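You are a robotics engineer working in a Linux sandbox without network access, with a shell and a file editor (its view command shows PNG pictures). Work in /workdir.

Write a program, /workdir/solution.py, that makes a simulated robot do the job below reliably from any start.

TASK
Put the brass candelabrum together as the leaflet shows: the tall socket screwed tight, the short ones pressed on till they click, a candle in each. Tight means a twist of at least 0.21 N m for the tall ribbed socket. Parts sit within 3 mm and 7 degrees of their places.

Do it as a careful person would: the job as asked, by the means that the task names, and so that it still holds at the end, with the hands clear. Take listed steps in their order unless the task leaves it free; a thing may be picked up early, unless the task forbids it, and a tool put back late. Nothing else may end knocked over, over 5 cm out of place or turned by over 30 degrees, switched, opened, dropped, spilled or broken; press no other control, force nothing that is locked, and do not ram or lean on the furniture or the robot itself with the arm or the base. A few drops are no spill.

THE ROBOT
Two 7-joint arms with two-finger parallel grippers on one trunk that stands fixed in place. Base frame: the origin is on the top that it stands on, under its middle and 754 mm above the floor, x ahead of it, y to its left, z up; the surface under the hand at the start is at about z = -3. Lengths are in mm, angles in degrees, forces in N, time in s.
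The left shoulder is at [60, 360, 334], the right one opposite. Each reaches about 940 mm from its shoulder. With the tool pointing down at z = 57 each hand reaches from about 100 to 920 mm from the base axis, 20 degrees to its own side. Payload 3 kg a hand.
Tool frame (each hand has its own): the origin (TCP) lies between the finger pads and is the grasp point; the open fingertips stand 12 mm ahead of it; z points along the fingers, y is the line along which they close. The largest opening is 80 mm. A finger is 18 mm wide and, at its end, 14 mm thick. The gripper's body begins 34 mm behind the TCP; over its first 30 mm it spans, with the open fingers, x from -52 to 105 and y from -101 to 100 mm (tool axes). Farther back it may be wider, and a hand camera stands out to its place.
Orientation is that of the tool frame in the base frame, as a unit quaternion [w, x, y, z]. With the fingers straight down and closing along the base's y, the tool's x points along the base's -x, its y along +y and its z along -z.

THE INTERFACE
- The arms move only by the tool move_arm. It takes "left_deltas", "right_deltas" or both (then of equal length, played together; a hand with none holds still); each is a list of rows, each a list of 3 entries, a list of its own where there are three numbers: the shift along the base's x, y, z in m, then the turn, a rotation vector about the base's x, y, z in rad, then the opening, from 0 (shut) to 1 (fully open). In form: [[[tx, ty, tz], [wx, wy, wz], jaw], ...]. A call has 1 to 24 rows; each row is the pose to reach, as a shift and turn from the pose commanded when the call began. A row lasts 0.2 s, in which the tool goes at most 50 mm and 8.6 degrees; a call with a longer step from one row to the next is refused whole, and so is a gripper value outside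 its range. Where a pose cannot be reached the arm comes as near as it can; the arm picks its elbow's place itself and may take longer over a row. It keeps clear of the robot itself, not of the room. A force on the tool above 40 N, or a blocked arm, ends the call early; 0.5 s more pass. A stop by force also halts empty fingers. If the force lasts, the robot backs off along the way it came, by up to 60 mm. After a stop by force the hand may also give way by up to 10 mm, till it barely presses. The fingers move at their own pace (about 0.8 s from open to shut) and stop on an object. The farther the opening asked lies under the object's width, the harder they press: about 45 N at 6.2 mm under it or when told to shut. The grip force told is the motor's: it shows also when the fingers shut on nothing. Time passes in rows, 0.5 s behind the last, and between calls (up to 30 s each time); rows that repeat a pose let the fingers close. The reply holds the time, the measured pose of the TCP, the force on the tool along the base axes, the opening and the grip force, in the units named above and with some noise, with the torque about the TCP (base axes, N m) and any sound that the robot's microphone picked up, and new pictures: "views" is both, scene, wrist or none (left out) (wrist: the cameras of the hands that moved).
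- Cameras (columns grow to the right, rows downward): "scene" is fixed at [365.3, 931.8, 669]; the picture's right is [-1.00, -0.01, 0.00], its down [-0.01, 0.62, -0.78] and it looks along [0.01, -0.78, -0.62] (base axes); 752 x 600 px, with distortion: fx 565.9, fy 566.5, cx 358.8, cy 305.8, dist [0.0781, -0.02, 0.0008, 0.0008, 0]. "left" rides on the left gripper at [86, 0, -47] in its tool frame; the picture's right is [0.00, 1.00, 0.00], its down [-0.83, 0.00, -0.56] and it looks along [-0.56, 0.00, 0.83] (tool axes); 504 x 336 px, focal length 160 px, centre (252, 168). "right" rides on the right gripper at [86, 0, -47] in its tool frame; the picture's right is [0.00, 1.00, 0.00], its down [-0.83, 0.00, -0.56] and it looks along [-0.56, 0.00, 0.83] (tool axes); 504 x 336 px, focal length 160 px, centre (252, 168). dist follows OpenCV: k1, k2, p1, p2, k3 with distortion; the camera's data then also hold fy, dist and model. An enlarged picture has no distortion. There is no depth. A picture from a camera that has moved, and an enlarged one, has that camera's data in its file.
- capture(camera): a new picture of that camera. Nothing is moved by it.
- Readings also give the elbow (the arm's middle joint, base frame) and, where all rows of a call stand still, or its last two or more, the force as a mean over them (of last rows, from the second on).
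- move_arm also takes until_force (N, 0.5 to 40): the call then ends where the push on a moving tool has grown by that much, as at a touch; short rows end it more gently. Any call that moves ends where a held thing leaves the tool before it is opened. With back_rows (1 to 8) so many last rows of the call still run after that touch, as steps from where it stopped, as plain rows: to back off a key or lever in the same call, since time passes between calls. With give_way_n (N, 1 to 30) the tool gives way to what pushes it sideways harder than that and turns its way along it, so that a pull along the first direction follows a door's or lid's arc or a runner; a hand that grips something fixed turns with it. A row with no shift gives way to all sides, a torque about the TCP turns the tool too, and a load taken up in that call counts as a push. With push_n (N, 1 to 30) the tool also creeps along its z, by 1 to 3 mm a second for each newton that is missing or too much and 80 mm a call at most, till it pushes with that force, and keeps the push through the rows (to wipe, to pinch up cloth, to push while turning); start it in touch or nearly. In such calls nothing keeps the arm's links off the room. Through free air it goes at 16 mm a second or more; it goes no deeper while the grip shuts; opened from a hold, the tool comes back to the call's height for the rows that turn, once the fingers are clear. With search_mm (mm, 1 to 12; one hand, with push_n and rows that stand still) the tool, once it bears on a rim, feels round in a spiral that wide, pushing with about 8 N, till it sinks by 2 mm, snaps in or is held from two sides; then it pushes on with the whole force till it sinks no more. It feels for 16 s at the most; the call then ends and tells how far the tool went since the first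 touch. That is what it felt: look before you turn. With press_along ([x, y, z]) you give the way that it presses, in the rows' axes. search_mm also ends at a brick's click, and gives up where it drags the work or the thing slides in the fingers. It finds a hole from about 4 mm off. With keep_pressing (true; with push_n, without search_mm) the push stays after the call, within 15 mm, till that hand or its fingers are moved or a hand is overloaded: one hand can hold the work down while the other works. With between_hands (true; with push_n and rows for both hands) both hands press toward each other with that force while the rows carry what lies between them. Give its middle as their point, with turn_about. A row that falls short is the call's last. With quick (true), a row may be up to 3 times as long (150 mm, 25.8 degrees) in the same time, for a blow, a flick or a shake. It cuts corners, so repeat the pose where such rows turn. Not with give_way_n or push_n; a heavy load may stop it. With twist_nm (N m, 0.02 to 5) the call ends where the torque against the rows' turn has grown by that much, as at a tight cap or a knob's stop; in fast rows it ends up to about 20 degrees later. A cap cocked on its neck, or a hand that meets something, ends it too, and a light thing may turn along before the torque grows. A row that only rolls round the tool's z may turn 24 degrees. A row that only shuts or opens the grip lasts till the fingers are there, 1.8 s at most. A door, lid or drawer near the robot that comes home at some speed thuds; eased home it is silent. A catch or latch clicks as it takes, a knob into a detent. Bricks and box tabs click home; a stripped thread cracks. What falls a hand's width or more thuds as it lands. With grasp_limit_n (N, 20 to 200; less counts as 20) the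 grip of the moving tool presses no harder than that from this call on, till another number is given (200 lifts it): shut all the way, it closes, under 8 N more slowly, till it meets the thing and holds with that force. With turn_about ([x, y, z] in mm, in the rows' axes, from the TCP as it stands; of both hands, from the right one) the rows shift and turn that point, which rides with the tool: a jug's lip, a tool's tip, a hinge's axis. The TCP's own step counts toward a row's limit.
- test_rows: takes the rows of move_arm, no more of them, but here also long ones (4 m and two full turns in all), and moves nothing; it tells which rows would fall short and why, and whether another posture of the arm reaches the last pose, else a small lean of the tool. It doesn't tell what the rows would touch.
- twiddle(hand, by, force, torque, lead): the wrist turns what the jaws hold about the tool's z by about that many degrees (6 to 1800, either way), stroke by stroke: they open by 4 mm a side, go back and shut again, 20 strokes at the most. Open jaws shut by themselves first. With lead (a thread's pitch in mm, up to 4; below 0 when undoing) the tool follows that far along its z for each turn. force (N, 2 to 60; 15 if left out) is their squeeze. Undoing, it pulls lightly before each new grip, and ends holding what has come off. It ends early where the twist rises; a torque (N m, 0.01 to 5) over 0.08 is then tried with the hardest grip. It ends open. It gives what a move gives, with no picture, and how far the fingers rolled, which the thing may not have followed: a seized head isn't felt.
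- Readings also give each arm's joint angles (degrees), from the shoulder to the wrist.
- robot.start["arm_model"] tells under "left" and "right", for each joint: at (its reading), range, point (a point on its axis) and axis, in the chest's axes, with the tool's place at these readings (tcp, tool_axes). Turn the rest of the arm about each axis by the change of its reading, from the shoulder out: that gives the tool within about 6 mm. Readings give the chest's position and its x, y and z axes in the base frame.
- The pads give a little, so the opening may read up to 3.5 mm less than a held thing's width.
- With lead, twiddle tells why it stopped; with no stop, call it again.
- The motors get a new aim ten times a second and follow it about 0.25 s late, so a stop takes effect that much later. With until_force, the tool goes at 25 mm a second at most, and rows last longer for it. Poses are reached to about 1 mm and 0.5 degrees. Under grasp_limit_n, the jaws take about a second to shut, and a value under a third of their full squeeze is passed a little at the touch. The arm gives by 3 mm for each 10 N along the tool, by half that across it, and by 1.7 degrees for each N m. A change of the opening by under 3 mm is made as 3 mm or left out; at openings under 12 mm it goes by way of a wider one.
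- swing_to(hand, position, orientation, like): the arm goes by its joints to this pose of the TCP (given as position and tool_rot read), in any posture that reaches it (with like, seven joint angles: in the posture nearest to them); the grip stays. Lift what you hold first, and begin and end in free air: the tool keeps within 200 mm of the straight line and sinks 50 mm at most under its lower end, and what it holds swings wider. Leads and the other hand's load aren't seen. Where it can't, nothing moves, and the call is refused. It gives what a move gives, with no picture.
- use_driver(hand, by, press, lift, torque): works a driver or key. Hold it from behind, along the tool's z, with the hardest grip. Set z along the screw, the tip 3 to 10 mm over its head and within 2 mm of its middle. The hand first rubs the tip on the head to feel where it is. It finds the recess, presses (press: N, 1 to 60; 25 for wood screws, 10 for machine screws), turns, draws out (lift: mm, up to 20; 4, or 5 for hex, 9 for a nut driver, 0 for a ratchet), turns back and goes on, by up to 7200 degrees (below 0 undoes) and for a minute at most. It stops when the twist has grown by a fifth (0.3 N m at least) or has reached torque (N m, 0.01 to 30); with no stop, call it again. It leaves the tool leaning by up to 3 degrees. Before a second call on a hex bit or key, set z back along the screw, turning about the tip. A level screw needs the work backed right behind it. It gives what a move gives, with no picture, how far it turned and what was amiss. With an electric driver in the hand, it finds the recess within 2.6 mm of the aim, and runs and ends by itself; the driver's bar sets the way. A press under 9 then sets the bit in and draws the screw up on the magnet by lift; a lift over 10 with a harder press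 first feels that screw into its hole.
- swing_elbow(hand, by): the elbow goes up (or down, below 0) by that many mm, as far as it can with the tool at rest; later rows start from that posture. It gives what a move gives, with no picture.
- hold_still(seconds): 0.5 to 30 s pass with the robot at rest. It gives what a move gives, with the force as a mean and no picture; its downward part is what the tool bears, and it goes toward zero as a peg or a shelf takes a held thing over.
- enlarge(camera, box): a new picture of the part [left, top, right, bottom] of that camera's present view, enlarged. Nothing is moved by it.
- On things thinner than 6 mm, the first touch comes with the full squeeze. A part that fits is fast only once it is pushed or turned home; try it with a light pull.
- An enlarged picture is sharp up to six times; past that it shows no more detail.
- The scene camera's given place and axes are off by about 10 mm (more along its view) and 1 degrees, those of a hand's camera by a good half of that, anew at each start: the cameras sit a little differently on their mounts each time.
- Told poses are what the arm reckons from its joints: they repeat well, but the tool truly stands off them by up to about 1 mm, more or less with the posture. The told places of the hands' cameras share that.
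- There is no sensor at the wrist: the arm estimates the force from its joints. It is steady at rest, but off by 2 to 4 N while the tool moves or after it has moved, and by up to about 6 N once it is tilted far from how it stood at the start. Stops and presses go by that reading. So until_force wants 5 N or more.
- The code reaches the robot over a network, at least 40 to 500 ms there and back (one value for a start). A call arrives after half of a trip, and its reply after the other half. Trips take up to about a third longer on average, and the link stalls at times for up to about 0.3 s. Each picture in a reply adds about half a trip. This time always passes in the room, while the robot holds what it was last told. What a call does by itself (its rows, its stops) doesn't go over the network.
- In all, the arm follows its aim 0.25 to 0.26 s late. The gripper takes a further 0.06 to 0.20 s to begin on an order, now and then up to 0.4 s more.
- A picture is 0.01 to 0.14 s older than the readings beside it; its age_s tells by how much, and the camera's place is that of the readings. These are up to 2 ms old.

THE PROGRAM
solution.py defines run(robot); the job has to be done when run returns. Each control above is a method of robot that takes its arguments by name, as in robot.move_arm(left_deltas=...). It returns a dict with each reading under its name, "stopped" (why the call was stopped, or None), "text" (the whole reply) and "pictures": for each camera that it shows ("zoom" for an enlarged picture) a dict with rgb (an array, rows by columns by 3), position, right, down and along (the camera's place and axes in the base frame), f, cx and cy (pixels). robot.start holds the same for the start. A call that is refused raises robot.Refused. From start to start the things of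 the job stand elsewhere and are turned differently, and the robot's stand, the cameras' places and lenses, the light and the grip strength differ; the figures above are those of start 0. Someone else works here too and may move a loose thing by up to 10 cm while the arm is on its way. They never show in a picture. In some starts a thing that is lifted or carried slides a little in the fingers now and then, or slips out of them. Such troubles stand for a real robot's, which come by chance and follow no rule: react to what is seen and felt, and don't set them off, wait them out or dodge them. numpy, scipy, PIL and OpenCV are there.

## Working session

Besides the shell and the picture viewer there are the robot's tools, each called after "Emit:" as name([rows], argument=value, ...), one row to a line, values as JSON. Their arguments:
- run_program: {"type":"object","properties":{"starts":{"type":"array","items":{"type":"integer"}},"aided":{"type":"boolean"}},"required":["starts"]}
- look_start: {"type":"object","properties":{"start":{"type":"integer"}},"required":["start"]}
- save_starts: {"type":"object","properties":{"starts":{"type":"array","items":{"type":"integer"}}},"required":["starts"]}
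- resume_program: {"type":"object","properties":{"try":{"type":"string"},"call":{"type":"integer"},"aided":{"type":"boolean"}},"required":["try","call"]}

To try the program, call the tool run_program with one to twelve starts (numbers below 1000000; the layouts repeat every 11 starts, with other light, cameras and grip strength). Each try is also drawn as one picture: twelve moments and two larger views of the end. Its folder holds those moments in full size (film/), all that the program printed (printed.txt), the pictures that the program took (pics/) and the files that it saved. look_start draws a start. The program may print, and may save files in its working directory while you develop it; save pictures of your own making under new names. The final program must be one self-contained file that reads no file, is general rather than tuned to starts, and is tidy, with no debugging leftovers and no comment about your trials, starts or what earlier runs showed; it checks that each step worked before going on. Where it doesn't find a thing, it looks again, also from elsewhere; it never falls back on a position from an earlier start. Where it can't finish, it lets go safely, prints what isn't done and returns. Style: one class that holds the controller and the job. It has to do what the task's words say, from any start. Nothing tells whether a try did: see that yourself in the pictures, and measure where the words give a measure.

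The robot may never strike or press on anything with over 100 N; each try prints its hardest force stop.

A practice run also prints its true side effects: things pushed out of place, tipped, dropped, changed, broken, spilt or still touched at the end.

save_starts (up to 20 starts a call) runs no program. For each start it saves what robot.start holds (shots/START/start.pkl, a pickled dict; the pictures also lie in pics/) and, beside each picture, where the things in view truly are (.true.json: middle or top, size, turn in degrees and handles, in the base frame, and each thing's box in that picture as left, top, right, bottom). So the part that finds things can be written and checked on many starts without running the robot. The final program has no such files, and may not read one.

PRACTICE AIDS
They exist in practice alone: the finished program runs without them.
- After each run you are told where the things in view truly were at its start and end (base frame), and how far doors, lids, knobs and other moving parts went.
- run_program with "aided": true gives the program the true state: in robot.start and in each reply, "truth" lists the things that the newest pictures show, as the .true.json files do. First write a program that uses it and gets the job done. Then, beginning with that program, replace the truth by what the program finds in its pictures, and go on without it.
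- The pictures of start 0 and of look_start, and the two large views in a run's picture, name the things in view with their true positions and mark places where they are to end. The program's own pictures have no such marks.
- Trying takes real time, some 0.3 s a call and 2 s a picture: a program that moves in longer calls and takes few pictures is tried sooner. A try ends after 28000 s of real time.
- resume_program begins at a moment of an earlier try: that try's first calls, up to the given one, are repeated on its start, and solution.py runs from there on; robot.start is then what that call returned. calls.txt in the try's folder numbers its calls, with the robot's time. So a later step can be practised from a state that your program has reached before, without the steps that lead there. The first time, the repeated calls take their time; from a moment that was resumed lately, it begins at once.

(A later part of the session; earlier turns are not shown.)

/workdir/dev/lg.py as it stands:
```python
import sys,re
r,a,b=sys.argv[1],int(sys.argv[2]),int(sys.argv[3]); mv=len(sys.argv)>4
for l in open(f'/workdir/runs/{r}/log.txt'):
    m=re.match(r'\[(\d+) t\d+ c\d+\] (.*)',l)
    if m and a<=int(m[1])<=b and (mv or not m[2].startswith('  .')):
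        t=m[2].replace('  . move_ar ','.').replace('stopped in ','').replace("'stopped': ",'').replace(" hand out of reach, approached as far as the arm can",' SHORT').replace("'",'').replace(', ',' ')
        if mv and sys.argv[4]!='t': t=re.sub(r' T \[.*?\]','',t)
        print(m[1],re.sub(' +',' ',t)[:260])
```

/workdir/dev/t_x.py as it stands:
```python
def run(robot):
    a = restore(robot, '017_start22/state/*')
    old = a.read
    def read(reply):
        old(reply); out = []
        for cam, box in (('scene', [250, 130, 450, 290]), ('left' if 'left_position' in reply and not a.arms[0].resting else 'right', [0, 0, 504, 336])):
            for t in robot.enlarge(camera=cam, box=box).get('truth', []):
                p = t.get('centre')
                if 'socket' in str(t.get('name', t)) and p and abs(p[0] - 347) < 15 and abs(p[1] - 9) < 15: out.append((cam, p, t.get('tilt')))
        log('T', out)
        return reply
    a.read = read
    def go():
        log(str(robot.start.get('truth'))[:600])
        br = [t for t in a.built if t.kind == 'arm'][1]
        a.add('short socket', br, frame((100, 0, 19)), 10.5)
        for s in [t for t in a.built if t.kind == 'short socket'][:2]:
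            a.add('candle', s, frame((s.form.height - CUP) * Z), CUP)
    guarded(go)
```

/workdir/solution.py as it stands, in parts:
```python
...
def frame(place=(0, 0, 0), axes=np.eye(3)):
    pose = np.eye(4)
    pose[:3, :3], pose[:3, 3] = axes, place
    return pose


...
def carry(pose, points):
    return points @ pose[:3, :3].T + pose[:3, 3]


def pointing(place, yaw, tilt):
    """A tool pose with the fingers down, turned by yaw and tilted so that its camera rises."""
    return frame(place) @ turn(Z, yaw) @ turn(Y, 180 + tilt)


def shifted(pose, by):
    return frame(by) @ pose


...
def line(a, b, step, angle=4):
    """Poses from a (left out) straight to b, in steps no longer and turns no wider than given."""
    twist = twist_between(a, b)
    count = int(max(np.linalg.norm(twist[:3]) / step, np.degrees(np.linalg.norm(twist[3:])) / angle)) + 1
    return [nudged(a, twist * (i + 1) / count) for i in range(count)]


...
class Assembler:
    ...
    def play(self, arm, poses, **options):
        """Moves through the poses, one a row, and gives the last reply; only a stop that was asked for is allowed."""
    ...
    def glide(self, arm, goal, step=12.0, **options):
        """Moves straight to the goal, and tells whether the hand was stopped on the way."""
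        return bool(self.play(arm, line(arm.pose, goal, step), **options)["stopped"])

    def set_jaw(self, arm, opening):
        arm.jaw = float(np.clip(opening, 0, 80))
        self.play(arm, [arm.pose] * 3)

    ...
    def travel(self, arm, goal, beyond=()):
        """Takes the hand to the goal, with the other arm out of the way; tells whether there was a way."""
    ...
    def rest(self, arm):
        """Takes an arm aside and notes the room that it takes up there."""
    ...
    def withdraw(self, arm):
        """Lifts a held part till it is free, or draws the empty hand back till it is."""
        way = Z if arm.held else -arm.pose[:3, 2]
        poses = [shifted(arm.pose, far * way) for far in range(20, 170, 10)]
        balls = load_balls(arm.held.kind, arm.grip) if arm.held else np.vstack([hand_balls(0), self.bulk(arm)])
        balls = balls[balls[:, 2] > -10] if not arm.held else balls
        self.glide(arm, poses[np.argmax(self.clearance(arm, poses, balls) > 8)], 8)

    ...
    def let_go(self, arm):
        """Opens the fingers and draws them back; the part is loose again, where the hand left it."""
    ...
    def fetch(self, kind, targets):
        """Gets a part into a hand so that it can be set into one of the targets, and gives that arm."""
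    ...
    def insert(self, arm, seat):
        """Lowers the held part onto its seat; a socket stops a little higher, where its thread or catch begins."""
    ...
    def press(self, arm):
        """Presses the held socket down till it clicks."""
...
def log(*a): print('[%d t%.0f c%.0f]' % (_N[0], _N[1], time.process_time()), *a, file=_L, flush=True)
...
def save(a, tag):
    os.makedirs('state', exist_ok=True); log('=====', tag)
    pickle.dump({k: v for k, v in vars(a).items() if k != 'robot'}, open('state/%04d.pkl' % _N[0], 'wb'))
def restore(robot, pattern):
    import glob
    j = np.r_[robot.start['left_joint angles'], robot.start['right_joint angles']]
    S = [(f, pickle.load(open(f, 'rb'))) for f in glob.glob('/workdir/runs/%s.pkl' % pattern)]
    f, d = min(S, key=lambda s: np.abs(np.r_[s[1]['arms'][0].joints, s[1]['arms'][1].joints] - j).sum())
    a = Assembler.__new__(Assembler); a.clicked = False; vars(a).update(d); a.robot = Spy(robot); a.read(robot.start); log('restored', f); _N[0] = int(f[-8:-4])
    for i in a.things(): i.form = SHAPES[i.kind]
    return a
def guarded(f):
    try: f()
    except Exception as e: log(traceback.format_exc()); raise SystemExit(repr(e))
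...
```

Emit:
resume_program(try="017_start22", call=801, aided=true)

```text
start 22: the program crashed; ended at 1282 s after 0 calls; force stops 0; side effects: none; picture: runs/019_start22/film.png
truly, at the start (base frame, mm): candelabrum foot middle [377.0, 104.0, 80.0], turned -19.0 degrees; tall column middle [331.0, 477.0, 37.0], turned -99.0 degrees; brass ball middle [259.0, 553.0, 7.0], turned -135.0 degrees; curved arm middle [449.0, 358.0, 17.0], turned -99.0 degrees; curved arm middle [388.0, 367.0, 17.0], turned -99.0 degrees; drip pan middle [232.0, 289.0, 7.0], turned 140.0 degrees; short candle middle [381.0, -103.0, 52.0], turned -100.0 degrees; drip pan middle [323.0, 403.0, 7.0], turned -89.0 degrees; short candle middle [372.0, -154.0, 52.0], turned -100.0 degrees; drip pan middle [250.0, 378.0, 7.0], turned -99.0 degrees; short candle middle [363.0, -206.0, 52.0], turned -100.0 degrees; drip pan middle [306.0, 250.0, 7.0], turned -82.0 degrees; short candle middle [354.0, -257.0, 52.0], turned -100.0 degrees; drip pan middle [147.0, -272.0, 7.0], turned -179.0 degrees; short candle middle [345.0, -308.0, 52.0], turned -100.0 degrees; tall ribbed socket middle [316.0, -152.0, 19.0], turned -151.0 degrees
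truly, at the end (base frame, mm): candelabrum foot middle [377.0, 104.0, 80.0], turned -19.0 degrees; tall column middle [378.0, 104.0, 57.0], turned -148.0 degrees; brass ball middle [378.0, 104.0, 139.0], turned 104.0 degrees; curved arm middle [377.0, 104.0, 123.0], turned 72.0 degrees; curved arm middle [378.0, 104.0, 107.0], turned -19.0 degrees; drip pan middle [283.0, 137.0, 113.0], turned 166.0 degrees; short candle middle [381.0, -103.0, 52.0], turned -100.0 degrees; drip pan middle [472.0, 70.0, 113.0], turned -64.0 degrees; short candle middle [372.0, -154.0, 52.0], turned -100.0 degrees; drip pan middle [348.0, 8.0, 129.0], turned -146.0 degrees; drip pan middle [377.0, 104.0, 159.0], turned -111.0 degrees; short candle middle [354.0, -257.0, 52.0], turned -100.0 degrees; drip pan middle [408.0, 198.0, 129.0], turned -15.0 degrees; short candle middle [345.0, -308.0, 52.0], turned -100.0 degrees; tall ribbed socket middle [377.0, 104.0, 185.0], turned 31.0 degrees; short socket middle [347.0, 8.0, 147.0], turned -18.0 degrees
AttributeError("Can't get local object 'run.<locals>.read'")
```

```bash
cd /workdir && printf '\ndef save(*a): pass\n' >> solution.py
```

```text
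(no output)
```

Emit:
resume_program(try="017_start22", call=801, aided=true)

```text
start 22: the program ran to its end; ended at 1519 s after 305 calls; force stops 0; side effects: none; picture: runs/020_start22/film.png
truly, at the start (base frame, mm): candelabrum foot middle [377.0, 104.0, 80.0], turned -19.0 degrees; tall column middle [331.0, 477.0, 37.0], turned -99.0 degrees; brass ball middle [259.0, 553.0, 7.0], turned -135.0 degrees; curved arm middle [449.0, 358.0, 17.0], turned -99.0 degrees; curved arm middle [388.0, 367.0, 17.0], turned -99.0 degrees; drip pan middle [232.0, 289.0, 7.0], turned 140.0 degrees; short candle middle [381.0, -103.0, 52.0], turned -100.0 degrees; drip pan middle [323.0, 403.0, 7.0], turned -89.0 degrees; short candle middle [372.0, -154.0, 52.0], turned -100.0 degrees; drip pan middle [250.0, 378.0, 7.0], turned -99.0 degrees; short candle middle [363.0, -206.0, 52.0], turned -100.0 degrees; drip pan middle [306.0, 250.0, 7.0], turned -82.0 degrees; short candle middle [354.0, -257.0, 52.0], turned -100.0 degrees; drip pan middle [147.0, -272.0, 7.0], turned -179.0 degrees; short candle middle [345.0, -308.0, 52.0], turned -100.0 degrees; tall ribbed socket middle [316.0, -152.0, 19.0], turned -151.0 degrees
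truly, at the end (base frame, mm): candelabrum foot middle [377.0, 104.0, 80.0], turned -19.0 degrees; tall column middle [378.0, 104.0, 57.0], turned -148.0 degrees; brass ball middle [378.0, 104.0, 139.0], turned 104.0 degrees; curved arm middle [377.0, 104.0, 123.0], turned 72.0 degrees; curved arm middle [378.0, 104.0, 107.0], turned -20.0 degrees; drip pan middle [283.0, 137.0, 113.0], turned 166.0 degrees; short candle middle [284.0, 137.0, 177.0], turned -34.0 degrees; drip pan middle [472.0, 70.0, 113.0], turned -64.0 degrees; short candle middle [372.0, -154.0, 52.0], turned -100.0 degrees; drip pan middle [346.0, 9.0, 129.0], turned -145.0 degrees; short candle middle [472.0, 71.0, 177.0], turned -34.0 degrees; drip pan middle [377.0, 104.0, 159.0], turned -111.0 degrees; short candle middle [354.0, -257.0, 52.0], turned -100.0 degrees; drip pan middle [408.0, 198.0, 129.0], turned -15.0 degrees; short candle middle [345.0, -308.0, 52.0], turned -100.0 degrees; tall ribbed socket middle [377.0, 104.0, 185.0], turned 31.0 degrees
```

```bash
cd /workdir; python3 dev/lg.py 020_start22 801 1000 | grep " T " | sed 's/ T //; s/\.0//g; s/[()]//g' | tr '\n' ';' | cut -c1-3500
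```

```text
803[];804[right [347 8 147] 0];806[];807[];809[];811[];812[];813[];814[];816[];818[];819[];820[];821[];822[];823[];825[];826[left [347 8 147] 0];828[];829[scene [347 8 147] 0];831[scene [347 8 147] 0];833[scene [347 8 147] 0];834[scene [347 8 147] 0];835[scene [347 8 147] 0];836[scene [347 8 147] 0];837[scene [347 8 147] 0];839[];840[];842[];844[];847[];849[];851[];852[];853[];854[];855[];856[];857[];858[];860[];863[];865[];867[];869[];871[];872[];873[];874[];876[];878[];880[];883[];885[];887[];888[];889[];890[];891[];893[];896[];898[];900[];901[right [349 8 149] 7];903[];904[];906[];908[];909[];910[];911[];912[];914[];916[];918[];921[];923[];925[];926[];927[];928[];929[];931[];934[];936[];
```

```bash
cd /workdir && python3 - <<'E'
s=open('dev/t_x.py').read()
s=s.replace("    old = a.read\n","    old = a.read\n    c = robot.enlarge(camera='scene', box=[0,0,752,600])['pictures']['zoom']; d = np.array((347,8,160)) - c['position']; u, v = (int(o + 566 * (d @ c[k]) / (d @ c['along'])) for o, k in ((365, 'right'), (303, 'down')))\n")
s=s.replace("[250, 130, 450, 290]), ('left' if 'left_position' in reply and not a.arms[0].resting else 'right', [0, 0, 504, 336]))","[u-36,v-30,u+36,v+30]),)")
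s=s.replace("[:2]:","[:1]:").replace("log('T', out)","log('T', out, reply['text'] if 'heard' in reply else '')")
open('dev/t_x.py','w').write(s+'\ndef save(*a): pass\n')
E
cat runs/017_start22/solution.py dev/t_x.py > solution.py
```

```text
(no output)
```

Emit:
resume_program(try="017_start22", call=801, aided=true)

```text
start 22: the program ran to its end; ended at 1444 s after 160 calls; force stops 0; side effects: none; picture: runs/021_start22/film.png
truly, at the start (base frame, mm): candelabrum foot middle [377.0, 104.0, 80.0], turned -19.0 degrees; tall column middle [331.0, 477.0, 37.0], turned -99.0 degrees; brass ball middle [259.0, 553.0, 7.0], turned -135.0 degrees; curved arm middle [449.0, 358.0, 17.0], turned -99.0 degrees; curved arm middle [388.0, 367.0, 17.0], turned -99.0 degrees; drip pan middle [232.0, 289.0, 7.0], turned 140.0 degrees; short candle middle [381.0, -103.0, 52.0], turned -100.0 degrees; drip pan middle [323.0, 403.0, 7.0], turned -89.0 degrees; short candle middle [372.0, -154.0, 52.0], turned -100.0 degrees; drip pan middle [250.0, 378.0, 7.0], turned -99.0 degrees; short candle middle [363.0, -206.0, 52.0], turned -100.0 degrees; drip pan middle [306.0, 250.0, 7.0], turned -82.0 degrees; short candle middle [354.0, -257.0, 52.0], turned -100.0 degrees; drip pan middle [147.0, -272.0, 7.0], turned -179.0 degrees; short candle middle [345.0, -308.0, 52.0], turned -100.0 degrees; tall ribbed socket middle [316.0, -152.0, 19.0], turned -151.0 degrees
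truly, at the end (base frame, mm): candelabrum foot middle [377.0, 104.0, 80.0], turned -19.0 degrees; tall column middle [378.0, 104.0, 57.0], turned -148.0 degrees; brass ball middle [378.0, 104.0, 139.0], turned 104.0 degrees; curved arm middle [377.0, 104.0, 123.0], turned 72.0 degrees; curved arm middle [378.0, 104.0, 107.0], turned -20.0 degrees; drip pan middle [283.0, 137.0, 113.0], turned 166.0 degrees; short candle middle [283.0, 137.0, 177.0], turned -95.0 degrees; drip pan middle [472.0, 70.0, 113.0], turned -64.0 degrees; drip pan middle [347.0, 8.0, 129.0], turned -146.0 degrees; drip pan middle [377.0, 104.0, 159.0], turned -111.0 degrees; short candle middle [354.0, -257.0, 52.0], turned -100.0 degrees; drip pan middle [408.0, 198.0, 129.0], turned -15.0 degrees; short candle middle [345.0, -308.0, 52.0], turned -100.0 degrees; tall ribbed socket middle [377.0, 104.0, 185.0], turned 31.0 degrees; short socket middle [408.0, 199.0, 147.0], turned -12.0 degrees; short socket middle [347.0, 9.0, 147.0], turned -19.0 degrees
```

```bash
cd /workdir; python3 dev/lg.py 021_start22 830 1000 | grep " T " | sed 's/ T //; s/\.0//g; s/[()]//g; s/scene//' | tr '\n' ';' | cut -c1-2000
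```

```text
831[ [347 8 147] 0] ;833[ [347 8 147] 0] ;834[ [347 8 147] 0] ;835[ [347 8 147] 0] ;836[ [347 8 147] 0] ;838[ [347 8 147] 0] ;839[ [347 8 147] 0] ;841[ [347 8 147] 0] ;843[ [347 8 147] 0] ;846[ [347 8 147] 0] ;848[ [347 8 147] 0] ;850[ [347 8 147] 0] ;851[ [347 8 147] 0] ;852[ [347 8 147] 0] ;853[ [347 8 147] 0] ;854[ [347 9 147] 0] time_s: 1384.4;855[ [347 9 147] 0] ;856[ [347 9 147] 0] ;857[ [347 9 147] 0] ;859[ [347 9 147] 0] ;862[ [347 9 147] 0] ;864[ [347 9 147] 0] ;865[ [347 9 147] 0] ;867[ [347 9 147] 0] ;869[ [347 9 147] 0] ;871[ [347 9 147] 0] ;872[ [347 9 147] 0] ;873[ [347 9 147] 0] ;874[ [347 9 147] 0] ;876[ [347 9 147] 0] ;878[ [347 9 147] 0] ;880[ [347 9 147] 0] ;883[ [347 9 147] 0] ;885[ [347 9 147] 0] ;887[ [347 9 147] 0] ;888[ [347 9 147] 0] ;889[ [347 9 147] 0] ;890[ [347 9 147] 0] ;891[ [347 9 147] 0] ;893[ [347 9 147] 0] ;896[ [347 9 147] 0] ;898[ [347 9 147] 0] ;
```

```bash
cd /workdir && for r in 020 021; do python3 dev/lg.py ${r}_start22 835 902 m | grep "^[0-9]* *\.\|plan\|bring" | grep -v "\.r [1-6] \[" | cut -c1-150; echo; done
```

```text
836 bring 2.5 [410.18 199.38 159.79] [-0.57 0.03 -0.82] [ 0.82 -0.04 -0.58]
837  . swing_e r 0 {by: 200} [195.4 -77.7 39.0] F [-0.3 -1.2 -1.5] o 29.4 34.7 [ 55 30 16 133 -22 75 1] {right SHORT: row 1}
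839 .r 24 [400.9 240.2 224.1] F [2.7 0.5 -0.9] o 29.4 34.7 [ 36 50 28 64 7 90 -114] 
853 .r 8 {until_force: 7} [409.0 199.0 166.8] F [2.1 -0.5 -0.2] o 29.4 35.5 [ 30 47 29 80 8 78 -126] {row 6 (right hand): touch}
854 .r 10 {push_n: 18 press_along: [0 0 -1]} [409.2 199.3 164.6] F [-1.6 -5.8 16.6] o 29.4 34.8 [ 30 47 29 79 8 78 -126] 
855 .r 10 {push_n: 30 press_along: [0 0 -1]} [410.0 199.3 160.2] F [-6.0 -11.8 30.9] o 29.4 35.0 [ 30 48 29 80 8 78 -127] {heard: snap}
856 .r 6 {push_n: 3 press_along: [0 0 -1]} [409.9 199.1 160.2] F [1.2 0.0 0.8] o 29.4 34.9 [ 29 48 29 80 8 77 -127] 
865 plan candle right 2.5 [ 381.13 -102.74 84.87] z [ 0. 0. -1.] x [ 0.09 -1. -0. ] lean 0 to [283.56 137.68 126.75] [-0. -0. 1.]
867 .r 13 [430.1 -98.2 170.3] F [0.8 1.1 -0.8] o 28.5 0.2 [ 23 0 12 146 0 34 -60] 
872 .r 11 {until_force: 8} [381.2 -102.2 84.6] F [0.6 -0.4 1.3] o 28.5 0.0 [ 25 9 12 154 -7 18 -52] 
874 bring 0.7 [283.36 137.88 209.14] [-0. 0. -1.] [ 0.94 -0.33 -0. ]
876 .r 16 [300.1 185.5 290.5] F [1.1 0.1 -0.8] o 20.1 35.2 [ 41 12 27 112 -6 58 -90] 
889 .r 14 {until_force: 7} [281.9 138.3 209.9] F [-0.2 -0.5 0.0] o 20.1 35.5 [ 39 10 27 127 -8 45 -89] {row 14 (right hand): touch}
898 plan candle left 1.8 [ 363.29 -204.99 84.26] z [ 0. 0. -1.] x [0.17 0.99 0. ] lean 0 to [471.92 70.46 126.75] [-0. -0. 1.]
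900 .r 24 [556.5 -441.1 371.4] F [0.8 0.6 0.1] o 29.1 0.0 [ -1 -9 -7 123 -4 67 -23] 
901 .r 9 [428.9 -659.7 419.4] F [0.5 0.3 -0.3] o 29.1 0.1 [-18 -16 -19 122 -5 73 5] 

836 bring 2.5 [410.1 198.93 159.68] [-0.57 0.03 -0.82] [ 0.82 -0.03 -0.58]
838 .r 24 [395.5 225.4 225.0] F [0.6 -0.1 -2.3] o 29.4 34.9 [ 25 56 48 65 -10 92 -100] 
852 .r 8 {until_force: 7} [409.4 198.8 166.7] F [1.8 0.3 0.9] o 29.4 35.3 [ 15 57 52 79 -12 79 -116] {row 7 (right hand): touch}
853 .r 10 {push_n: 18 press_along: [0 0 -1]} [409.7 198.8 164.6] F [-3.3 -5.0 17.0] o 29.4 35.5 [ 15 57 52 79 -12 79 -116] 
854 .r 10 {push_n: 30 press_along: [0 0 -1]} [409.8 199.3 160.1] F [-6.5 -9.4 28.8] o 29.4 34.6 [ 15 58 51 79 -12 78 -116] {heard: snap}
855 .r 6 {push_n: 3 press_along: [0 0 -1]} [409.8 199.2 160.2] F [-1.4 -1.0 3.3] o 29.4 35.6 [ 15 57 51 79 -12 78 -116] 
864 plan candle right 2.5 [ 381.13 -102.74 84.87] z [ 0. 0. -1.] x [-0.17 -0.99 -0. ] lean 0 to [283.56 137.68 126.75] [-0. -0. 1.]
865  . swing_e r 0 {by: 200} [432.0 198.0 191.7] F [1.1 0.7 0.0] o 38.4 0.0 [ 36 46 19 73 14 84 -130] {right SHORT: row 1}
867 .r 15 [430.6 -111.7 170.8] F [0.7 0.5 -0.7] o 29.4 0.0 [ 37 -1 -3 148 0 34 -46] 
872 .r 11 {until_force: 8} [381.8 -104.0 84.5] F [0.6 0.1 -0.3] o 29.4 0.0 [ 39 9 -1 154 -1 17 -40] 
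874 bring 0.7 [284.1 137.36 208.32] [ 0.01 -0. -1. ] [-0.09 -1. 0. ]
876 .r 13 [334.0 133.3 289.2] F [0.7 -0.5 -0.8] o 20.5 34.5 [ 47 5 14 119 -2 56 -23] 
889 .r 14 {until_force: 7} [283.7 138.6 209.8] F [0.1 -1.5 4.3] o 20.5 35.2 [ 54 10 12 126 -5 46 -15] 
```

```bash
cd /workdir && cat > dev/t_x.py <<'E'
def run(robot):
    a = restore(robot, '017_start22/state/*')
    c = robot.enlarge(camera='scene', box=[0,0,752,600])['pictures']['zoom']; d = np.array((347,8,160)) - c['position']; u, v = (int(o + 566 * (d @ c[k]) / (d @ c['along'])) for o, k in ((365, 'right'), (303, 'down')))
    def T(tag):
        out = [(t['centre'], t['tilt']) for t in robot.enlarge(camera='scene', box=[u-36,v-30,u+36,v+30]).get('truth', []) if 'socket' in t['name'] and abs(t['centre'][0] - 347) < 15 and abs(t['centre'][1] - 9) < 15]
        log('T', tag, out); return out and (out[0][1] > 1 or out[0][0][2] > 147.5)
    def go():
        br = [t for t in a.built if t.kind == 'arm'][1]
        seat = Record(kind='short socket', guide=br, pose=br.pose @ frame((100, 0, 19))); seat.tip = carry(seat.pose, 10.5 * Z); seat.targets = [seat.pose]
        arm = a.fetch(seat.kind, seat.targets)
        a.read(a.robot.swing_elbow(hand=arm.name, by=200))
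        a.insert(arm, seat); T('before')
        for i in range(6):
            a.clicked = False; a.press(arm)
            if T('pressed') or i == 5: break
            for k in range(6):
                r = a.play(arm, line(arm.pose, shifted(arm.pose, 2 * Z), 0.5))
                if r.get('heard'): break
            T('pulled')
        a.let_go(arm); T('let go')
        top = np.array((348.5, 8.5, 167 + 12.))
        arm.jaw = 0
        a.travel(arm, pointing(top + 25 * Z, 72, 0))
        a.glide(arm, pointing(top - 3 * Z, 72, 0), 2, until_force=6); T('touch')
        for f in (10, 18, 26, 3):
            a.play(arm, [arm.pose] * 10, push_n=f, press_along=[0, 0, -1]); T(f)
        a.withdraw(arm); a.rest(arm); T('end')
    guarded(go)
def save(*a): pass
E
cat runs/017_start22/solution.py dev/t_x.py > solution.py
```

```text
(no output)
```

Emit:
resume_program(try="017_start22", call=801, aided=true)

```text
start 22: the program ran to its end; ended at 1412 s after 79 calls; force stops 0; side effects: none; picture: runs/022_start22/film.png
truly, at the start (base frame, mm): candelabrum foot middle [377.0, 104.0, 80.0], turned -19.0 degrees; tall column middle [331.0, 477.0, 37.0], turned -99.0 degrees; brass ball middle [259.0, 553.0, 7.0], turned -135.0 degrees; curved arm middle [449.0, 358.0, 17.0], turned -99.0 degrees; curved arm middle [388.0, 367.0, 17.0], turned -99.0 degrees; drip pan middle [232.0, 289.0, 7.0], turned 140.0 degrees; short candle middle [381.0, -103.0, 52.0], turned -100.0 degrees; drip pan middle [323.0, 403.0, 7.0], turned -89.0 degrees; short candle middle [372.0, -154.0, 52.0], turned -100.0 degrees; drip pan middle [250.0, 378.0, 7.0], turned -99.0 degrees; short candle middle [363.0, -206.0, 52.0], turned -100.0 degrees; drip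 pan middle [306.0, 250.0, 7.0], turned -82.0 degrees; short candle middle [354.0, -257.0, 52.0], turned -100.0 degrees; drip pan middle [147.0, -272.0, 7.0], turned -179.0 degrees; short candle middle [345.0, -308.0, 52.0], turned -100.0 degrees; tall ribbed socket middle [316.0, -152.0, 19.0], turned -151.0 degrees
truly, at the end (base frame, mm): candelabrum foot middle [377.0, 104.0, 80.0], turned -19.0 degrees; tall column middle [378.0, 104.0, 57.0], turned -148.0 degrees; brass ball middle [378.0, 104.0, 139.0], turned 104.0 degrees; curved arm middle [377.0, 104.0, 123.0], turned 72.0 degrees; curved arm middle [378.0, 104.0, 107.0], turned -19.0 degrees; drip pan middle [283.0, 137.0, 113.0], turned 166.0 degrees; short candle middle [354.0, -257.0, 52.0], turned -100.0 degrees; drip pan middle [408.0, 198.0, 129.0], turned -14.0 degrees; short candle middle [345.0, -308.0, 52.0], turned -100.0 degrees; short socket middle [408.0, 199.0, 147.0], turned 12.0 degrees; short socket middle [283.0, 137.0, 131.0], turned -124.0 degrees; spray bottle middle [296.0, -637.0, 127.0], turned -22.0 degrees
```

```bash
cd /workdir; python3 dev/lg.py 022_start22 852 1000 m | sed 's/ press_along: .0 0 -1.//; s/\.0\b//g; s/ \[ *[-0-9]* [-0-9]* [-0-9]* [-0-9]* [-0-9]* [-0-9]* [-0-9]*\]//' | cut -c1-130 | head -90
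```

```text
852 .r 2 [409.8 199.2 176.8] F [1.4 -0.9 -1.4] o 29.4 34.8 
853 .r 5 [409.6 198.7 173.2] F [1.3 0.2 -1.6] o 29.4 34.9 
853 off [-0.37 0.19 13.73 0.02 0.25 0.1 ]
854 .r 8 {until_force: 7} [410.1 198.8 165.7] F [0.9 -0.5 -0.4] o 29.1 35 {row 7 (right hand): touch}
854 end [0.13 0.29 6.23 0.02 0.25 0.1 ]
854 T before [([347 8 147] 0)]
855 .r 10 {push_n: 18} [410.1 199.1 163.9] F [-3.3 -6.7 17.6] o 29.1 35.2 
856 .r 10 {push_n: 30} [410.3 199.1 159.3] F [-6.2 -10.9 29.5] o 29.1 35 {heard: snap}
857 .r 6 {push_n: 3} [410.3 198.9 159.4] F [0.3 -1.2 2.8] o 29.1 34.8 
857 T pressed [([349 8 149] 7)]
858 .r 3 [410.3 198.9 159.3] F [1.1 -0.1 -0.1] o 38.1 0.1 
859 .r 5 [433 197.8 190.9] F [2.1 -0.2 -0.4] o 38.1 0.1 
859 T let go [([349 8 149] 7)]
861 .r 16 [348.9 8.2 204.9] F [0.5 0.8 0.3] o 0 27.4 
862 .r 15 {until_force: 6} [348.6 8.4 182.9] F [0.6 0.2 1.3] o 0 27.7 {row 14 (right hand): touch}
862 T touch [([349 8 149] 7)]
863 .r 10 {push_n: 10} [348.4 9.2 182] F [-2.1 -0.7 11.8] o 0 27.1 
863 T 10 [([349 9 149] 7)]
864 .r 10 {push_n: 18} [348 10.7 181.2] F [-4.4 -1.1 18] o 0 27.7 
864 T 18 [([349 9 148] 7)]
865 .r 10 {push_n: 26} [347.2 11 180.5] F [-8.8 -4.1 26.3] o 0 27.2 
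865 T 26 [([349 9 148] 6)]
866 .r 10 {push_n: 3} [348.2 8.8 181.1] F [-1.7 0.8 3.7] o 0 27.1 
866 T 3 [([348 9 148] 4)]
867 .r 3 [348 8.5 200.3] F [-0.1 -0.5 -0.9] o 0 27.1 
869 .r 24 [449.8 -637 410.5] F [0.8 0.4 -0.7] o 0 26.8 
870 .r 1 [430.6 -660 420.3] F [0.4 0.9 0.6] o 0 26.7 
870 T end [([348 9 148] 4)]
```

```bash
cd /workdir && python3 - <<'E'
s=open('dev/t_x.py').read()
i=s.index("        for i in range(6):"); j=s.index("    guarded(go)")
s=s[:i]+'''        down = dict(press_along=[0, 0, -1])
        def grab(x, y, yaw=72):
            arm.jaw = 42
            a.travel(arm, pointing((x, y, 200), yaw, 0)); a.glide(arm, pointing((x, y, 160), yaw, 0), 4, until_force=8); a.set_jaw(arm, 0)
        def free():
            a.set_jaw(arm, 42); a.glide(arm, shifted(arm.pose, 35 * Z), 8)
        def fix():
            grab(347.8, 8.5, -18); T('gripped')
            for f in (18, 30, 3): a.play(arm, [arm.pose] * 10, push_n=f, **down)
            free(); T('fixed')
        def pull():
            grab(408.5, 199)
            for k in range(8):
                r = a.play(arm, line(arm.pose, shifted(arm.pose, 1.5 * Z), 0.5))
                if r.get('heard'): break
            T('pulled')
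            a.glide(arm, shifted(arm.pose, -6 * Z), 1, until_force=5)
        a.clicked = False; a.press(arm); bad = T('A'); a.let_go(arm); a.loose.pop()
        if bad: fix()
        for mode in 'BCBCAC':
            pull(); a.clicked = False
            if mode == 'C':
                free(); a.set_jaw(arm, 0); a.glide(arm, pointing((408.5, 199, 178), 72, 0), 2, until_force=5)
            if mode == 'A': a.press(arm)
            for k in range(12):
                if not a.clicked: a.play(arm, line(arm.pose, shifted(arm.pose, -1.2 * Z), 0.3))
            a.play(arm, [arm.pose] * 6, push_n=3, **down)
            bad = T(mode); free()
            if bad: fix()
'''+s[j:]
open('dev/t_x.py','w').write(s)
E
cat runs/017_start22/solution.py dev/t_x.py > solution.py
```

```text
(no output)
```

Emit:
resume_program(try="017_start22", call=801, aided=true)

```text
start 22: the program crashed; ended at 1400 s after 67 calls; force stops 1, the hardest at 40 N; side effects: branch cup2 is still touched; picture: runs/023_start22/film.png
truly, at the start (base frame, mm): candelabrum foot middle [377.0, 104.0, 80.0], turned -19.0 degrees; tall column middle [331.0, 477.0, 37.0], turned -99.0 degrees; brass ball middle [259.0, 553.0, 7.0], turned -135.0 degrees; curved arm middle [449.0, 358.0, 17.0], turned -99.0 degrees; curved arm middle [388.0, 367.0, 17.0], turned -99.0 degrees; drip pan middle [232.0, 289.0, 7.0], turned 140.0 degrees; short candle middle [381.0, -103.0, 52.0], turned -100.0 degrees; drip pan middle [323.0, 403.0, 7.0], turned -89.0 degrees; short candle middle [372.0, -154.0, 52.0], turned -100.0 degrees; drip pan middle [250.0, 378.0, 7.0], turned -99.0 degrees; short candle middle [363.0, -206.0, 52.0], turned -100.0 degrees; drip pan middle [306.0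, 250.0, 7.0], turned -82.0 degrees; short candle middle [354.0, -257.0, 52.0], turned -100.0 degrees; drip pan middle [147.0, -272.0, 7.0], turned -179.0 degrees; short candle middle [345.0, -308.0, 52.0], turned -100.0 degrees; tall ribbed socket middle [316.0, -152.0, 19.0], turned -151.0 degrees
truly, at the end (base frame, mm): candelabrum foot middle [377.0, 104.0, 80.0], turned -19.0 degrees; tall column middle [378.0, 104.0, 57.0], turned -148.0 degrees; brass ball middle [378.0, 104.0, 139.0], turned 104.0 degrees; curved arm middle [377.0, 104.0, 123.0], turned 72.0 degrees; curved arm middle [378.0, 104.0, 107.0], turned -19.0 degrees; drip pan middle [283.0, 137.0, 113.0], turned 166.0 degrees; short candle middle [381.0, -103.0, 52.0], turned -100.0 degrees; drip pan middle [472.0, 70.0, 113.0], turned -64.0 degrees; short candle middle [372.0, -154.0, 52.0], turned -100.0 degrees; drip pan middle [347.0, 9.0, 129.0], turned -145.0 degrees; short candle middle [363.0, -206.0, 52.0], turned -100.0 degrees; drip pan middle [377.0, 104.0, 159.0], turned -111.0 degrees; short candle middle [354.0, -257.0, 52.0], turned -100.0 degrees; drip pan middle [408.0, 198.0, 129.0], turned -13.0 degrees; short candle middle [345.0, -308.0, 52.0], turned -100.0 degrees; tall ribbed socket middle [377.0, 104.0, 185.0], turned 31.0 degrees
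RuntimeError('stopped in row 10 (right hand): the force on the tool passed its limit at 40 N (the readings are from after the stop); the commanded pose is now the measured one')
```

```bash
cd /workdir; python3 dev/lg.py 023_start22 854 1100 m | sed 's/ press_along: .0 0 -1.//; s/\.0\b//g; s/ \[ *[-0-9]* [-0-9]* [-0-9]* [-0-9]* [-0-9]* [-0-9]* [-0-9]*\]//; s/^[0-9]* //; s/\.r [0-9]* //; s/\[[0-9.]* [0-9.]* \([0-9.]*\)\] F/\1/; s/{row.*touch}/t/; s/until_force: /u/; s/push_n: /p/; s/ o \([0-9.]*\) [0-9.]*/ o\1/' | cut -c1-100 | tr '\n' ';' | cut -c1-6000
```

```text
{p18} 165.5 [-1.4 -6.2 16.2] o29.4 ;{p30} 160.4 [-4.3 -8.6 24.6] o29.1 {heard: snap};{p3} 160.5 [1 -0.9 2.6] o29.1 ;T A [([349 8 149] 7)];160.4 [1.1 0.2 -0.1] o38.1 ;191.7 [1.8 0.5 -0.4] o38.1 ;249.3 [1 -0.8 0] o42.2 ;200.2 [-0.7 0.2 -1.1] o42.2 ;{u8} 179.3 [0.4 0 -0.4] o42.2 t;179.1 [0.2 -0.7 -0.6] o29.1 ;T gripped [([349 8 149] 7)];{p18} 178.2 [-0.3 -0.6 0.1] o29.1 {row 10 (right hand): the force on the tool passed its limit at 40;Traceback (most recent call last):;
```

```bash
cd /workdir && sed -i 's/grab(347.8, 8.5, -18)/grab(347.8, 8.5)/' dev/t_x.py && python3 - <<'E'
s=open('dev/t_x.py').read()
s=s.replace("    def go():\n","""    old = a.play
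    def play(arm, poses, **k):
        try: return old(arm, poses, **k)
        except RuntimeError: return {'stopped': 1}
    a.play = play
    def go():
""")
open('dev/t_x.py','w').write(s)
E
cat runs/017_start22/solution.py dev/t_x.py > solution.py
cat > dev/sl.sh <<'E'
python3 /workdir/dev/lg.py $1 $2 $3 m | sed 's/ press_along: .0 0 -1.//; s/\.0\b//g; s/ \[ *[-0-9]* [-0-9]* [-0-9]* [-0-9]* [-0-9]* [-0-9]* [-0-9]*\]//; s/^[0-9]* //; s/\.[rl] [0-9]* //; s/\[[0-9.]* [-0-9.]* \([0-9.]*\)\] F/\1/; s/{row.*touch}/t/; s/until_force: /u/; s/push_n: /p/; s/ o \([0-9.]*\) [0-9.]*/ o\1/; s/row.*passed its limit at \([0-9]*\).*measured one/LIMIT \1/' | cut -c1-100 | tr '\n' ';' | cut -c1-${4:-5000}
E
```

```text
(no output)
```

Emit:
resume_program(try="017_start22", call=801, aided=true)

```text
start 22: the program ran to its end; ended at 1674 s after 251 calls; force stops 0; side effects: none; picture: runs/024_start22/film.png
truly, at the start (base frame, mm): candelabrum foot middle [377.0, 104.0, 80.0], turned -19.0 degrees; tall column middle [331.0, 477.0, 37.0], turned -99.0 degrees; brass ball middle [259.0, 553.0, 7.0], turned -135.0 degrees; curved arm middle [449.0, 358.0, 17.0], turned -99.0 degrees; curved arm middle [388.0, 367.0, 17.0], turned -99.0 degrees; drip pan middle [232.0, 289.0, 7.0], turned 140.0 degrees; short candle middle [381.0, -103.0, 52.0], turned -100.0 degrees; drip pan middle [323.0, 403.0, 7.0], turned -89.0 degrees; short candle middle [372.0, -154.0, 52.0], turned -100.0 degrees; drip pan middle [250.0, 378.0, 7.0], turned -99.0 degrees; short candle middle [363.0, -206.0, 52.0], turned -100.0 degrees; drip pan middle [306.0, 250.0, 7.0], turned -82.0 degrees; short candle middle [354.0, -257.0, 52.0], turned -100.0 degrees; drip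 pan middle [147.0, -272.0, 7.0], turned -179.0 degrees; short candle middle [345.0, -308.0, 52.0], turned -100.0 degrees; tall ribbed socket middle [316.0, -152.0, 19.0], turned -151.0 degrees
truly, at the end (base frame, mm): candelabrum foot middle [378.0, 104.0, 80.0], turned -19.0 degrees; tall column middle [379.0, 104.0, 57.0], turned -148.0 degrees; curved arm middle [378.0, 104.0, 123.0], turned 72.0 degrees; curved arm middle [378.0, 104.0, 107.0], turned -20.0 degrees; drip pan middle [284.0, 137.0, 113.0], turned 166.0 degrees; drip pan middle [473.0, 70.0, 113.0], turned -64.0 degrees; drip pan middle [377.0, 104.0, 159.0], turned -111.0 degrees; drip pan middle [408.0, 200.0, 129.0], turned -17.0 degrees; tall ribbed socket middle [378.0, 104.0, 185.0], turned 32.0 degrees; short socket middle [408.0, 200.0, 148.0], turned -3.0 degrees; short socket middle [472.0, 71.0, 131.0], turned 16.0 degrees; short socket middle [284.0, 138.0, 131.0], turned -124.0 degrees; brass parts board middle [345.0, 374.0, -3.0], turned -99.0 degrees; cleaning cloth middle [628.0, 303.0, -1.0], its own corners [[539.0, 430.0, -5.0], [502.0, 407.0, -2.0], [764.0, 355.0, -1.0], [787.0, 327.0, -2.0]], 52% lying open; leaflet middle [606.0, -114.0, 125.0], turned -112.0 degrees
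```

```bash
cd /workdir; sh dev/sl.sh 024_start22 854 1100 6500
```

```text
{p18} 162.9 [-2.4 -5.6 16.9] o29.4 ;{p30} 158.7 [-3.9 -7 28.6] o29.4 {heard: snap};{p3} 158.5 [2.3 2.1 1.7] o29.4 ;T A [([349 8 149] 7)];158.5 [2.2 -0.6 -0.4] o38.4 ;189.8 [0.8 -0.6 -0.6] o38.4 ;200.3 [1.3 0.5 0.1] o42.5 ;{u8} 159.6 [-0.1 -0.2 0.4] o42.5 ;160.4 [-2.2 0.3 1.7] o29.8 ;T gripped [([347 9 149] 2)];{p18} 158.8 [-5.6 -5.8 17.6] o29.8 ;{p30} 158.7 [-8.8 -9.9 29.6] o29.8 ;{p3} 158.8 [-1.3 -1 4.5] o29.8 ;158.8 [0.3 -0.1 -0.6] o41.9 ;193.2 [0.9 -0.4 0.1] o41.9 ;T fixed [([347 9 147] 1)];199.6 [1.1 -0.6 -0.5] o41.9 ;{u8} 163.7 [-0.1 0.4 0.8] o41.9 t;164.1 [-0.7 0.2 0.3] o29.4 ;164.1 [0.1 0.5 -2.4] o29.4 ;164.2 [0.1 0.6 -5.7] o29.4 ;164.7 [-2.2 0.7 -10.6] o29.4 ;164.7 [-1.9 1.5 -12.6] o29.4 ;165.1 [-1.5 0.9 -17] o29.4 ;167.5 [0 0.6 -17.5] o29.4 ;174.5 [0.9 -0.5 -1] o29.4 {heard: pop};T pulled [([347 9 147] 1)];{u5} 170.8 [-0.5 0.7 0.9] o29.4 t;170.8 [-1 0 3.2] o29.4 ;170.6 [-1.4 -0.5 4.7] o29.4 ;170.3 [-1.4 -1.6 6.7] o29.4 ;169.9 [-1.8 -2.3 8.5] o29.4 ;169.6 [-2.2 -1.7 10.1] o29.4 ;169.4 [-2.2 -0.9 11.7] o29.4 ;168.6 [-2.2 -1.3 12.7] o29.4 ;168.5 [-2.4 -1.3 14] o29.4 ;168.4 [-2.7 -1.3 14.9] o29.4 ;168.1 [-1 -0.6 16.6] o29.4 ;167.6 [-1.3 -0.8 17.9] o29.4 ;167.2 [-1.2 -0.5 19.7] o29.4 ;{p3} 167.3 [1.7 2.2 4] o29.4 ;T B [([347 9 147] 1)];167.3 [-0.1 0.4 1.1] o42.5 ;200.9 [-0.6 -0.1 -0.1] o42.5 ;199.4 [-0.6 0.1 0.5] o42.5 ;{u8} 163.5 [0 0.3 0.8] o42.5 t;164.5 [1.7 -3.2 2.4] o29.4 ;164.5 [2.4 -2.5 0.7] o29.4 ;164.5 [3.1 -0.9 -3.2] o29.4 ;164.5 [3.6 -0.3 -4.9] o29.4 ;164.6 [4.1 1 -8.5] o29.4 ;164.6 [5.1 2.2 -10.9] o29.4 ;171.6 [0.3 -0.6 -2.6] o29.4 ;173.3 [-0.3 -0.4 -2.9] o29.4 ;175.3 [-0.6 -0.8 -2.6] o29.4 ;T pulled [([347 9 147] 1)];{u5} 169.4 [-0.4 -0.1 -0.7] o29.4 ;169.5 [-0.4 0.1 0.5] o41.9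 ;204.9 [-0.1 0.2 -1.2] o41.5 ;204.7 [-0.3 0.1 -1.2] o0 ;{u5} 187.9 [0.8 1.8 0.4] o0 t;187.8 [0.5 1.6 2.2] o0 ;187.5 [0 1.6 4.4] o0 ;186.9 [-0.2 1.4 5.7] o0 ;186.6 [-0.4 1.2 7.4] o0 ;186.4 [-0.9 1 8.6] o0 ;186.3 [-1.1 0.9 9.5] o0 ;186 [-1 0.6 10.4] o0 ;185.1 [-1.2 1.2 12.7] o0 ;184.9 [-2.2 1 14.7] o0 ;184.3 [-2.5 1.3 15.8] o0 ;184.1 [-3.4 0.6 17] o0 ;183.8 [-3.4 0.9 17.8] o0 ;{p3} 184.5 [-1 1.6 3] o0 ;T C [([347 9 147] 1)];182.6 [0 -0.7 -0.2] o41.9 ;217.6 [-0.2 -0.8 -0.7] o41.9 ;200.1 [1.1 0.2 -0.4] o41.9 ;{u8} 162.8 [-1 -3.3 4.7] o41.9 ;162.8 [-1.9 -5.2 6.2] o29.1 ;162.8 [-1 -3.8 2.5] o29.1 ;162.8 [-0.6 -3.1 0.4] o29.1 ;162.9 [0.5 -2.8 -4.9] o29.1 ;162.9 [0.9 -2.7 -7.8] o29.1 ;163.5 [1.1 -3.3 -11.9] o29.1 ;169.4 [0.3 0.2 -1.9] o29.1 ;170.4 [0.1 -0.6 -2.4] o29.1 ;172.1 [0.8 -0.9 -2.2] o29.1 ;T pulled [([347 9 147] 1)];{u5} 167.2 [3.1 -1.4 1] o29.1 ;166.4 [3.7 -1 3] o29.1 ;166.3 [3.5 -1.4 3.9] o29.1 ;165.6 [2.3 -2.1 5.6] o29.1 ;165.5 [2 -2.6 7.5] o29.1 ;165.1 [-0.1 -4.2 9.5] o29.1 ;165 [1.1 -4.5 11.4] o29.1 ;163.9 [-1.3 -5.7 12.3] o29.1 ;163.9 [0.1 -5.7 13.6] o29.1 ;163.6 [-2.2 -7.1 15.4] o29.1 ;163.5 [-0.6 -6.9 17.2] o29.1 ;163.4 [-1.1 -7.6 19] o29.1 ;163.2 [-1.4 -8.3 20.9] o29.1 ;{p3} 163.3 [3 -1.3 3.8] o29.1 ;T B [([347 9 147] 1)];163.3 [-0.2 -0.8 0.3] o41.9 ;197.1 [1.3 0.2 -0.2] o41.9 ;199.8 [1.1 0.5 -0.4] o41.9 ;{u8} 163.2 [1 -0.5 0.7] o41.9 t;164.1 [0.8 -0.1 3.7] o29.1 ;164.2 [1.4 1.2 -1.3] o29.1 ;164.2 [1.3 1 -4.5] o29.1 ;164.3 [1 1.5 -9.9] o29.1 ;169.7 [-0.2 0 -1.1] o29.1 ;170.2 [-0.2 0.3 -1.7] o29.1 ;172.4 [-1.1 0.9 -1.6] o29.1 ;173.6 [-0.9 0.9 -2.2] o29.1 ;174.9 [-1 0.6 -2.5] o29.1 ;T pulled [([347 9 147] 0)];{u5} 168.9 [-0.1 0.4 -1.1] o29.1 ;168.9 [0 0.5 0] o41.9 ;204.4 [-0.3 0.8 -0.3] o41.9 ;204.2 [-0.4 0.5 -0.4] o0 ;{u5} 186.4 [-0.7 0.6 0] o0 t;186.3 [-0.3 0.5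 1.9] o0 ;186.2 [-0.7 0.5 3.8] o0 ;186.2 [-1.2 0.3 5.5] o0 ;186 [-0.4 0.1 7.1] o0 ;185.4 [-0.2 -0.3 8.7] o0 ;185.1 [-1.1 -0.4 11] o0 ;184.5 [-0.2 -0.7 11.7] o0 ;184.3 [-0.4 -1.5 12.4] o0 ;184.1 [-0.2 -1.7 14.3] o0 ;183.3 [-0.6 -1.1 15.5] o0 ;183.2 [-0.8 -1.6 18.3] o0 ;183.1 [-1.1 -2 20.1] o0 ;{p3} 180.4 [-1.8 1.5 3.1] o0 {heard: snap};T C [([347 9 147] 0)];179.5 [0.2 1.4 -0.7] o41.9 ;214.5 [0 -0.3 -1.7] o41.9 ;200.1 [1 -0.2 0.3] o41.9 ;{u8} 163.4 [0.3 0.3 0.9] o41.9 t;163.9 [0.3 -0.2 2.4] o28.8 ;163.9 [1 0.9 -2.1] o28.8 ;164.2 [0.9 0.8 -5.7] o28.8 ;164.2 [1.2 1.3 -10.6] o28.8 ;164.3 [1.5 1.5 -14.9] o28.8 ;164.4 [0.8 -1.6 -18.9] o28.8 ;166.2 [0.7 -0.5 -18.5] o28.8 ;174.3 [0.4 0 -1.8] o28.8 {heard: pop};T pulled [([347 9 147] 0)];{u5} 170.3 [0.7 0.1 1.3] o28.8 t;{p18} 167.3 [-2.4 -4.1 17] o28.8 ;{p30} 163.4 [-4.1 -7.3 29.7] o28.8 {heard: snap};{p3} 163.5 [2.4 3.4 4.2] o28.8 ;{p3} 163.6 [2.7 4.3 2.4] o28.8 ;T A [([347 9 147] 0)];163.6 [-0.2 -0.3 1.8] o41.9 ;196.8 [-0.5 0.2 -0.5] o41.9 ;200.7 [0.3 0.1 -0.9] o41.9 ;{u8} 163.8 [0.3 1 0.4] o41.9 t;164 [-0.4 0.8 -0.6] o28.8 ;164 [-0.1 0.9 -3.2] o28.8 ;164 [0.6 1.8 -8.6] o28.8 ;164.1 [-0.1 1.4 -12.1] o28.8 ;164.1 [0.4 1.4 -15.5] o28.8 ;165.3 [-0.5 0.5 -17.4] o28.8 ;166.1 [-0.3 -1.3 -17.6] o28.8 ;173.8 [-0.2 0 -0.9] o28.8 {heard: pop};T pulled [([347 9 147] 0)];{u5} 170.3 [0.3 -0.5 1.3] o28.8 t;170.3 [0.2 -0.6 1.1] o41.9 ;205.5 [-0.1 -0.6 -0.6] o41.9 ;205.5 [0 -0.6 -0.6] o0 ;{u5} 186.6 [-0.3 0.1 -0.1] o0 t;186.5 [-0.4 -0.1 1.9] o0 ;186.4 [-0.6 -0.8 4.2] o0 ;186.3 [-0.9 -0.9 6] o0 ;186.1 [-0.9 -1 7.3] o0 ;185.7 [-1.6 -1.2 9.3] o0 ;185.2 [-1.9 -1.5 10.1] o0 ;184.8 [-2.1 -2 12.7] o0 ;184.7 [-2.2 -2 13] o0 ;184.3 [-2.3 -2.5 15.2] o0 ;183.9 [-2 -2.6 16.9] o0 ;183.6 [-2.2 -2.5 18.4] o0 ;180.1 [-1.6 -2.5 14.6] o0 {heard: snap};{p3} 180.2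 [-0.4 -1 4] o0 ;T C [([347 9 147] 0)];180.3 [0.1 0.1 -1] o42.5 ;213.9 [-0.1 0.2 -1] o42.5 ;
```

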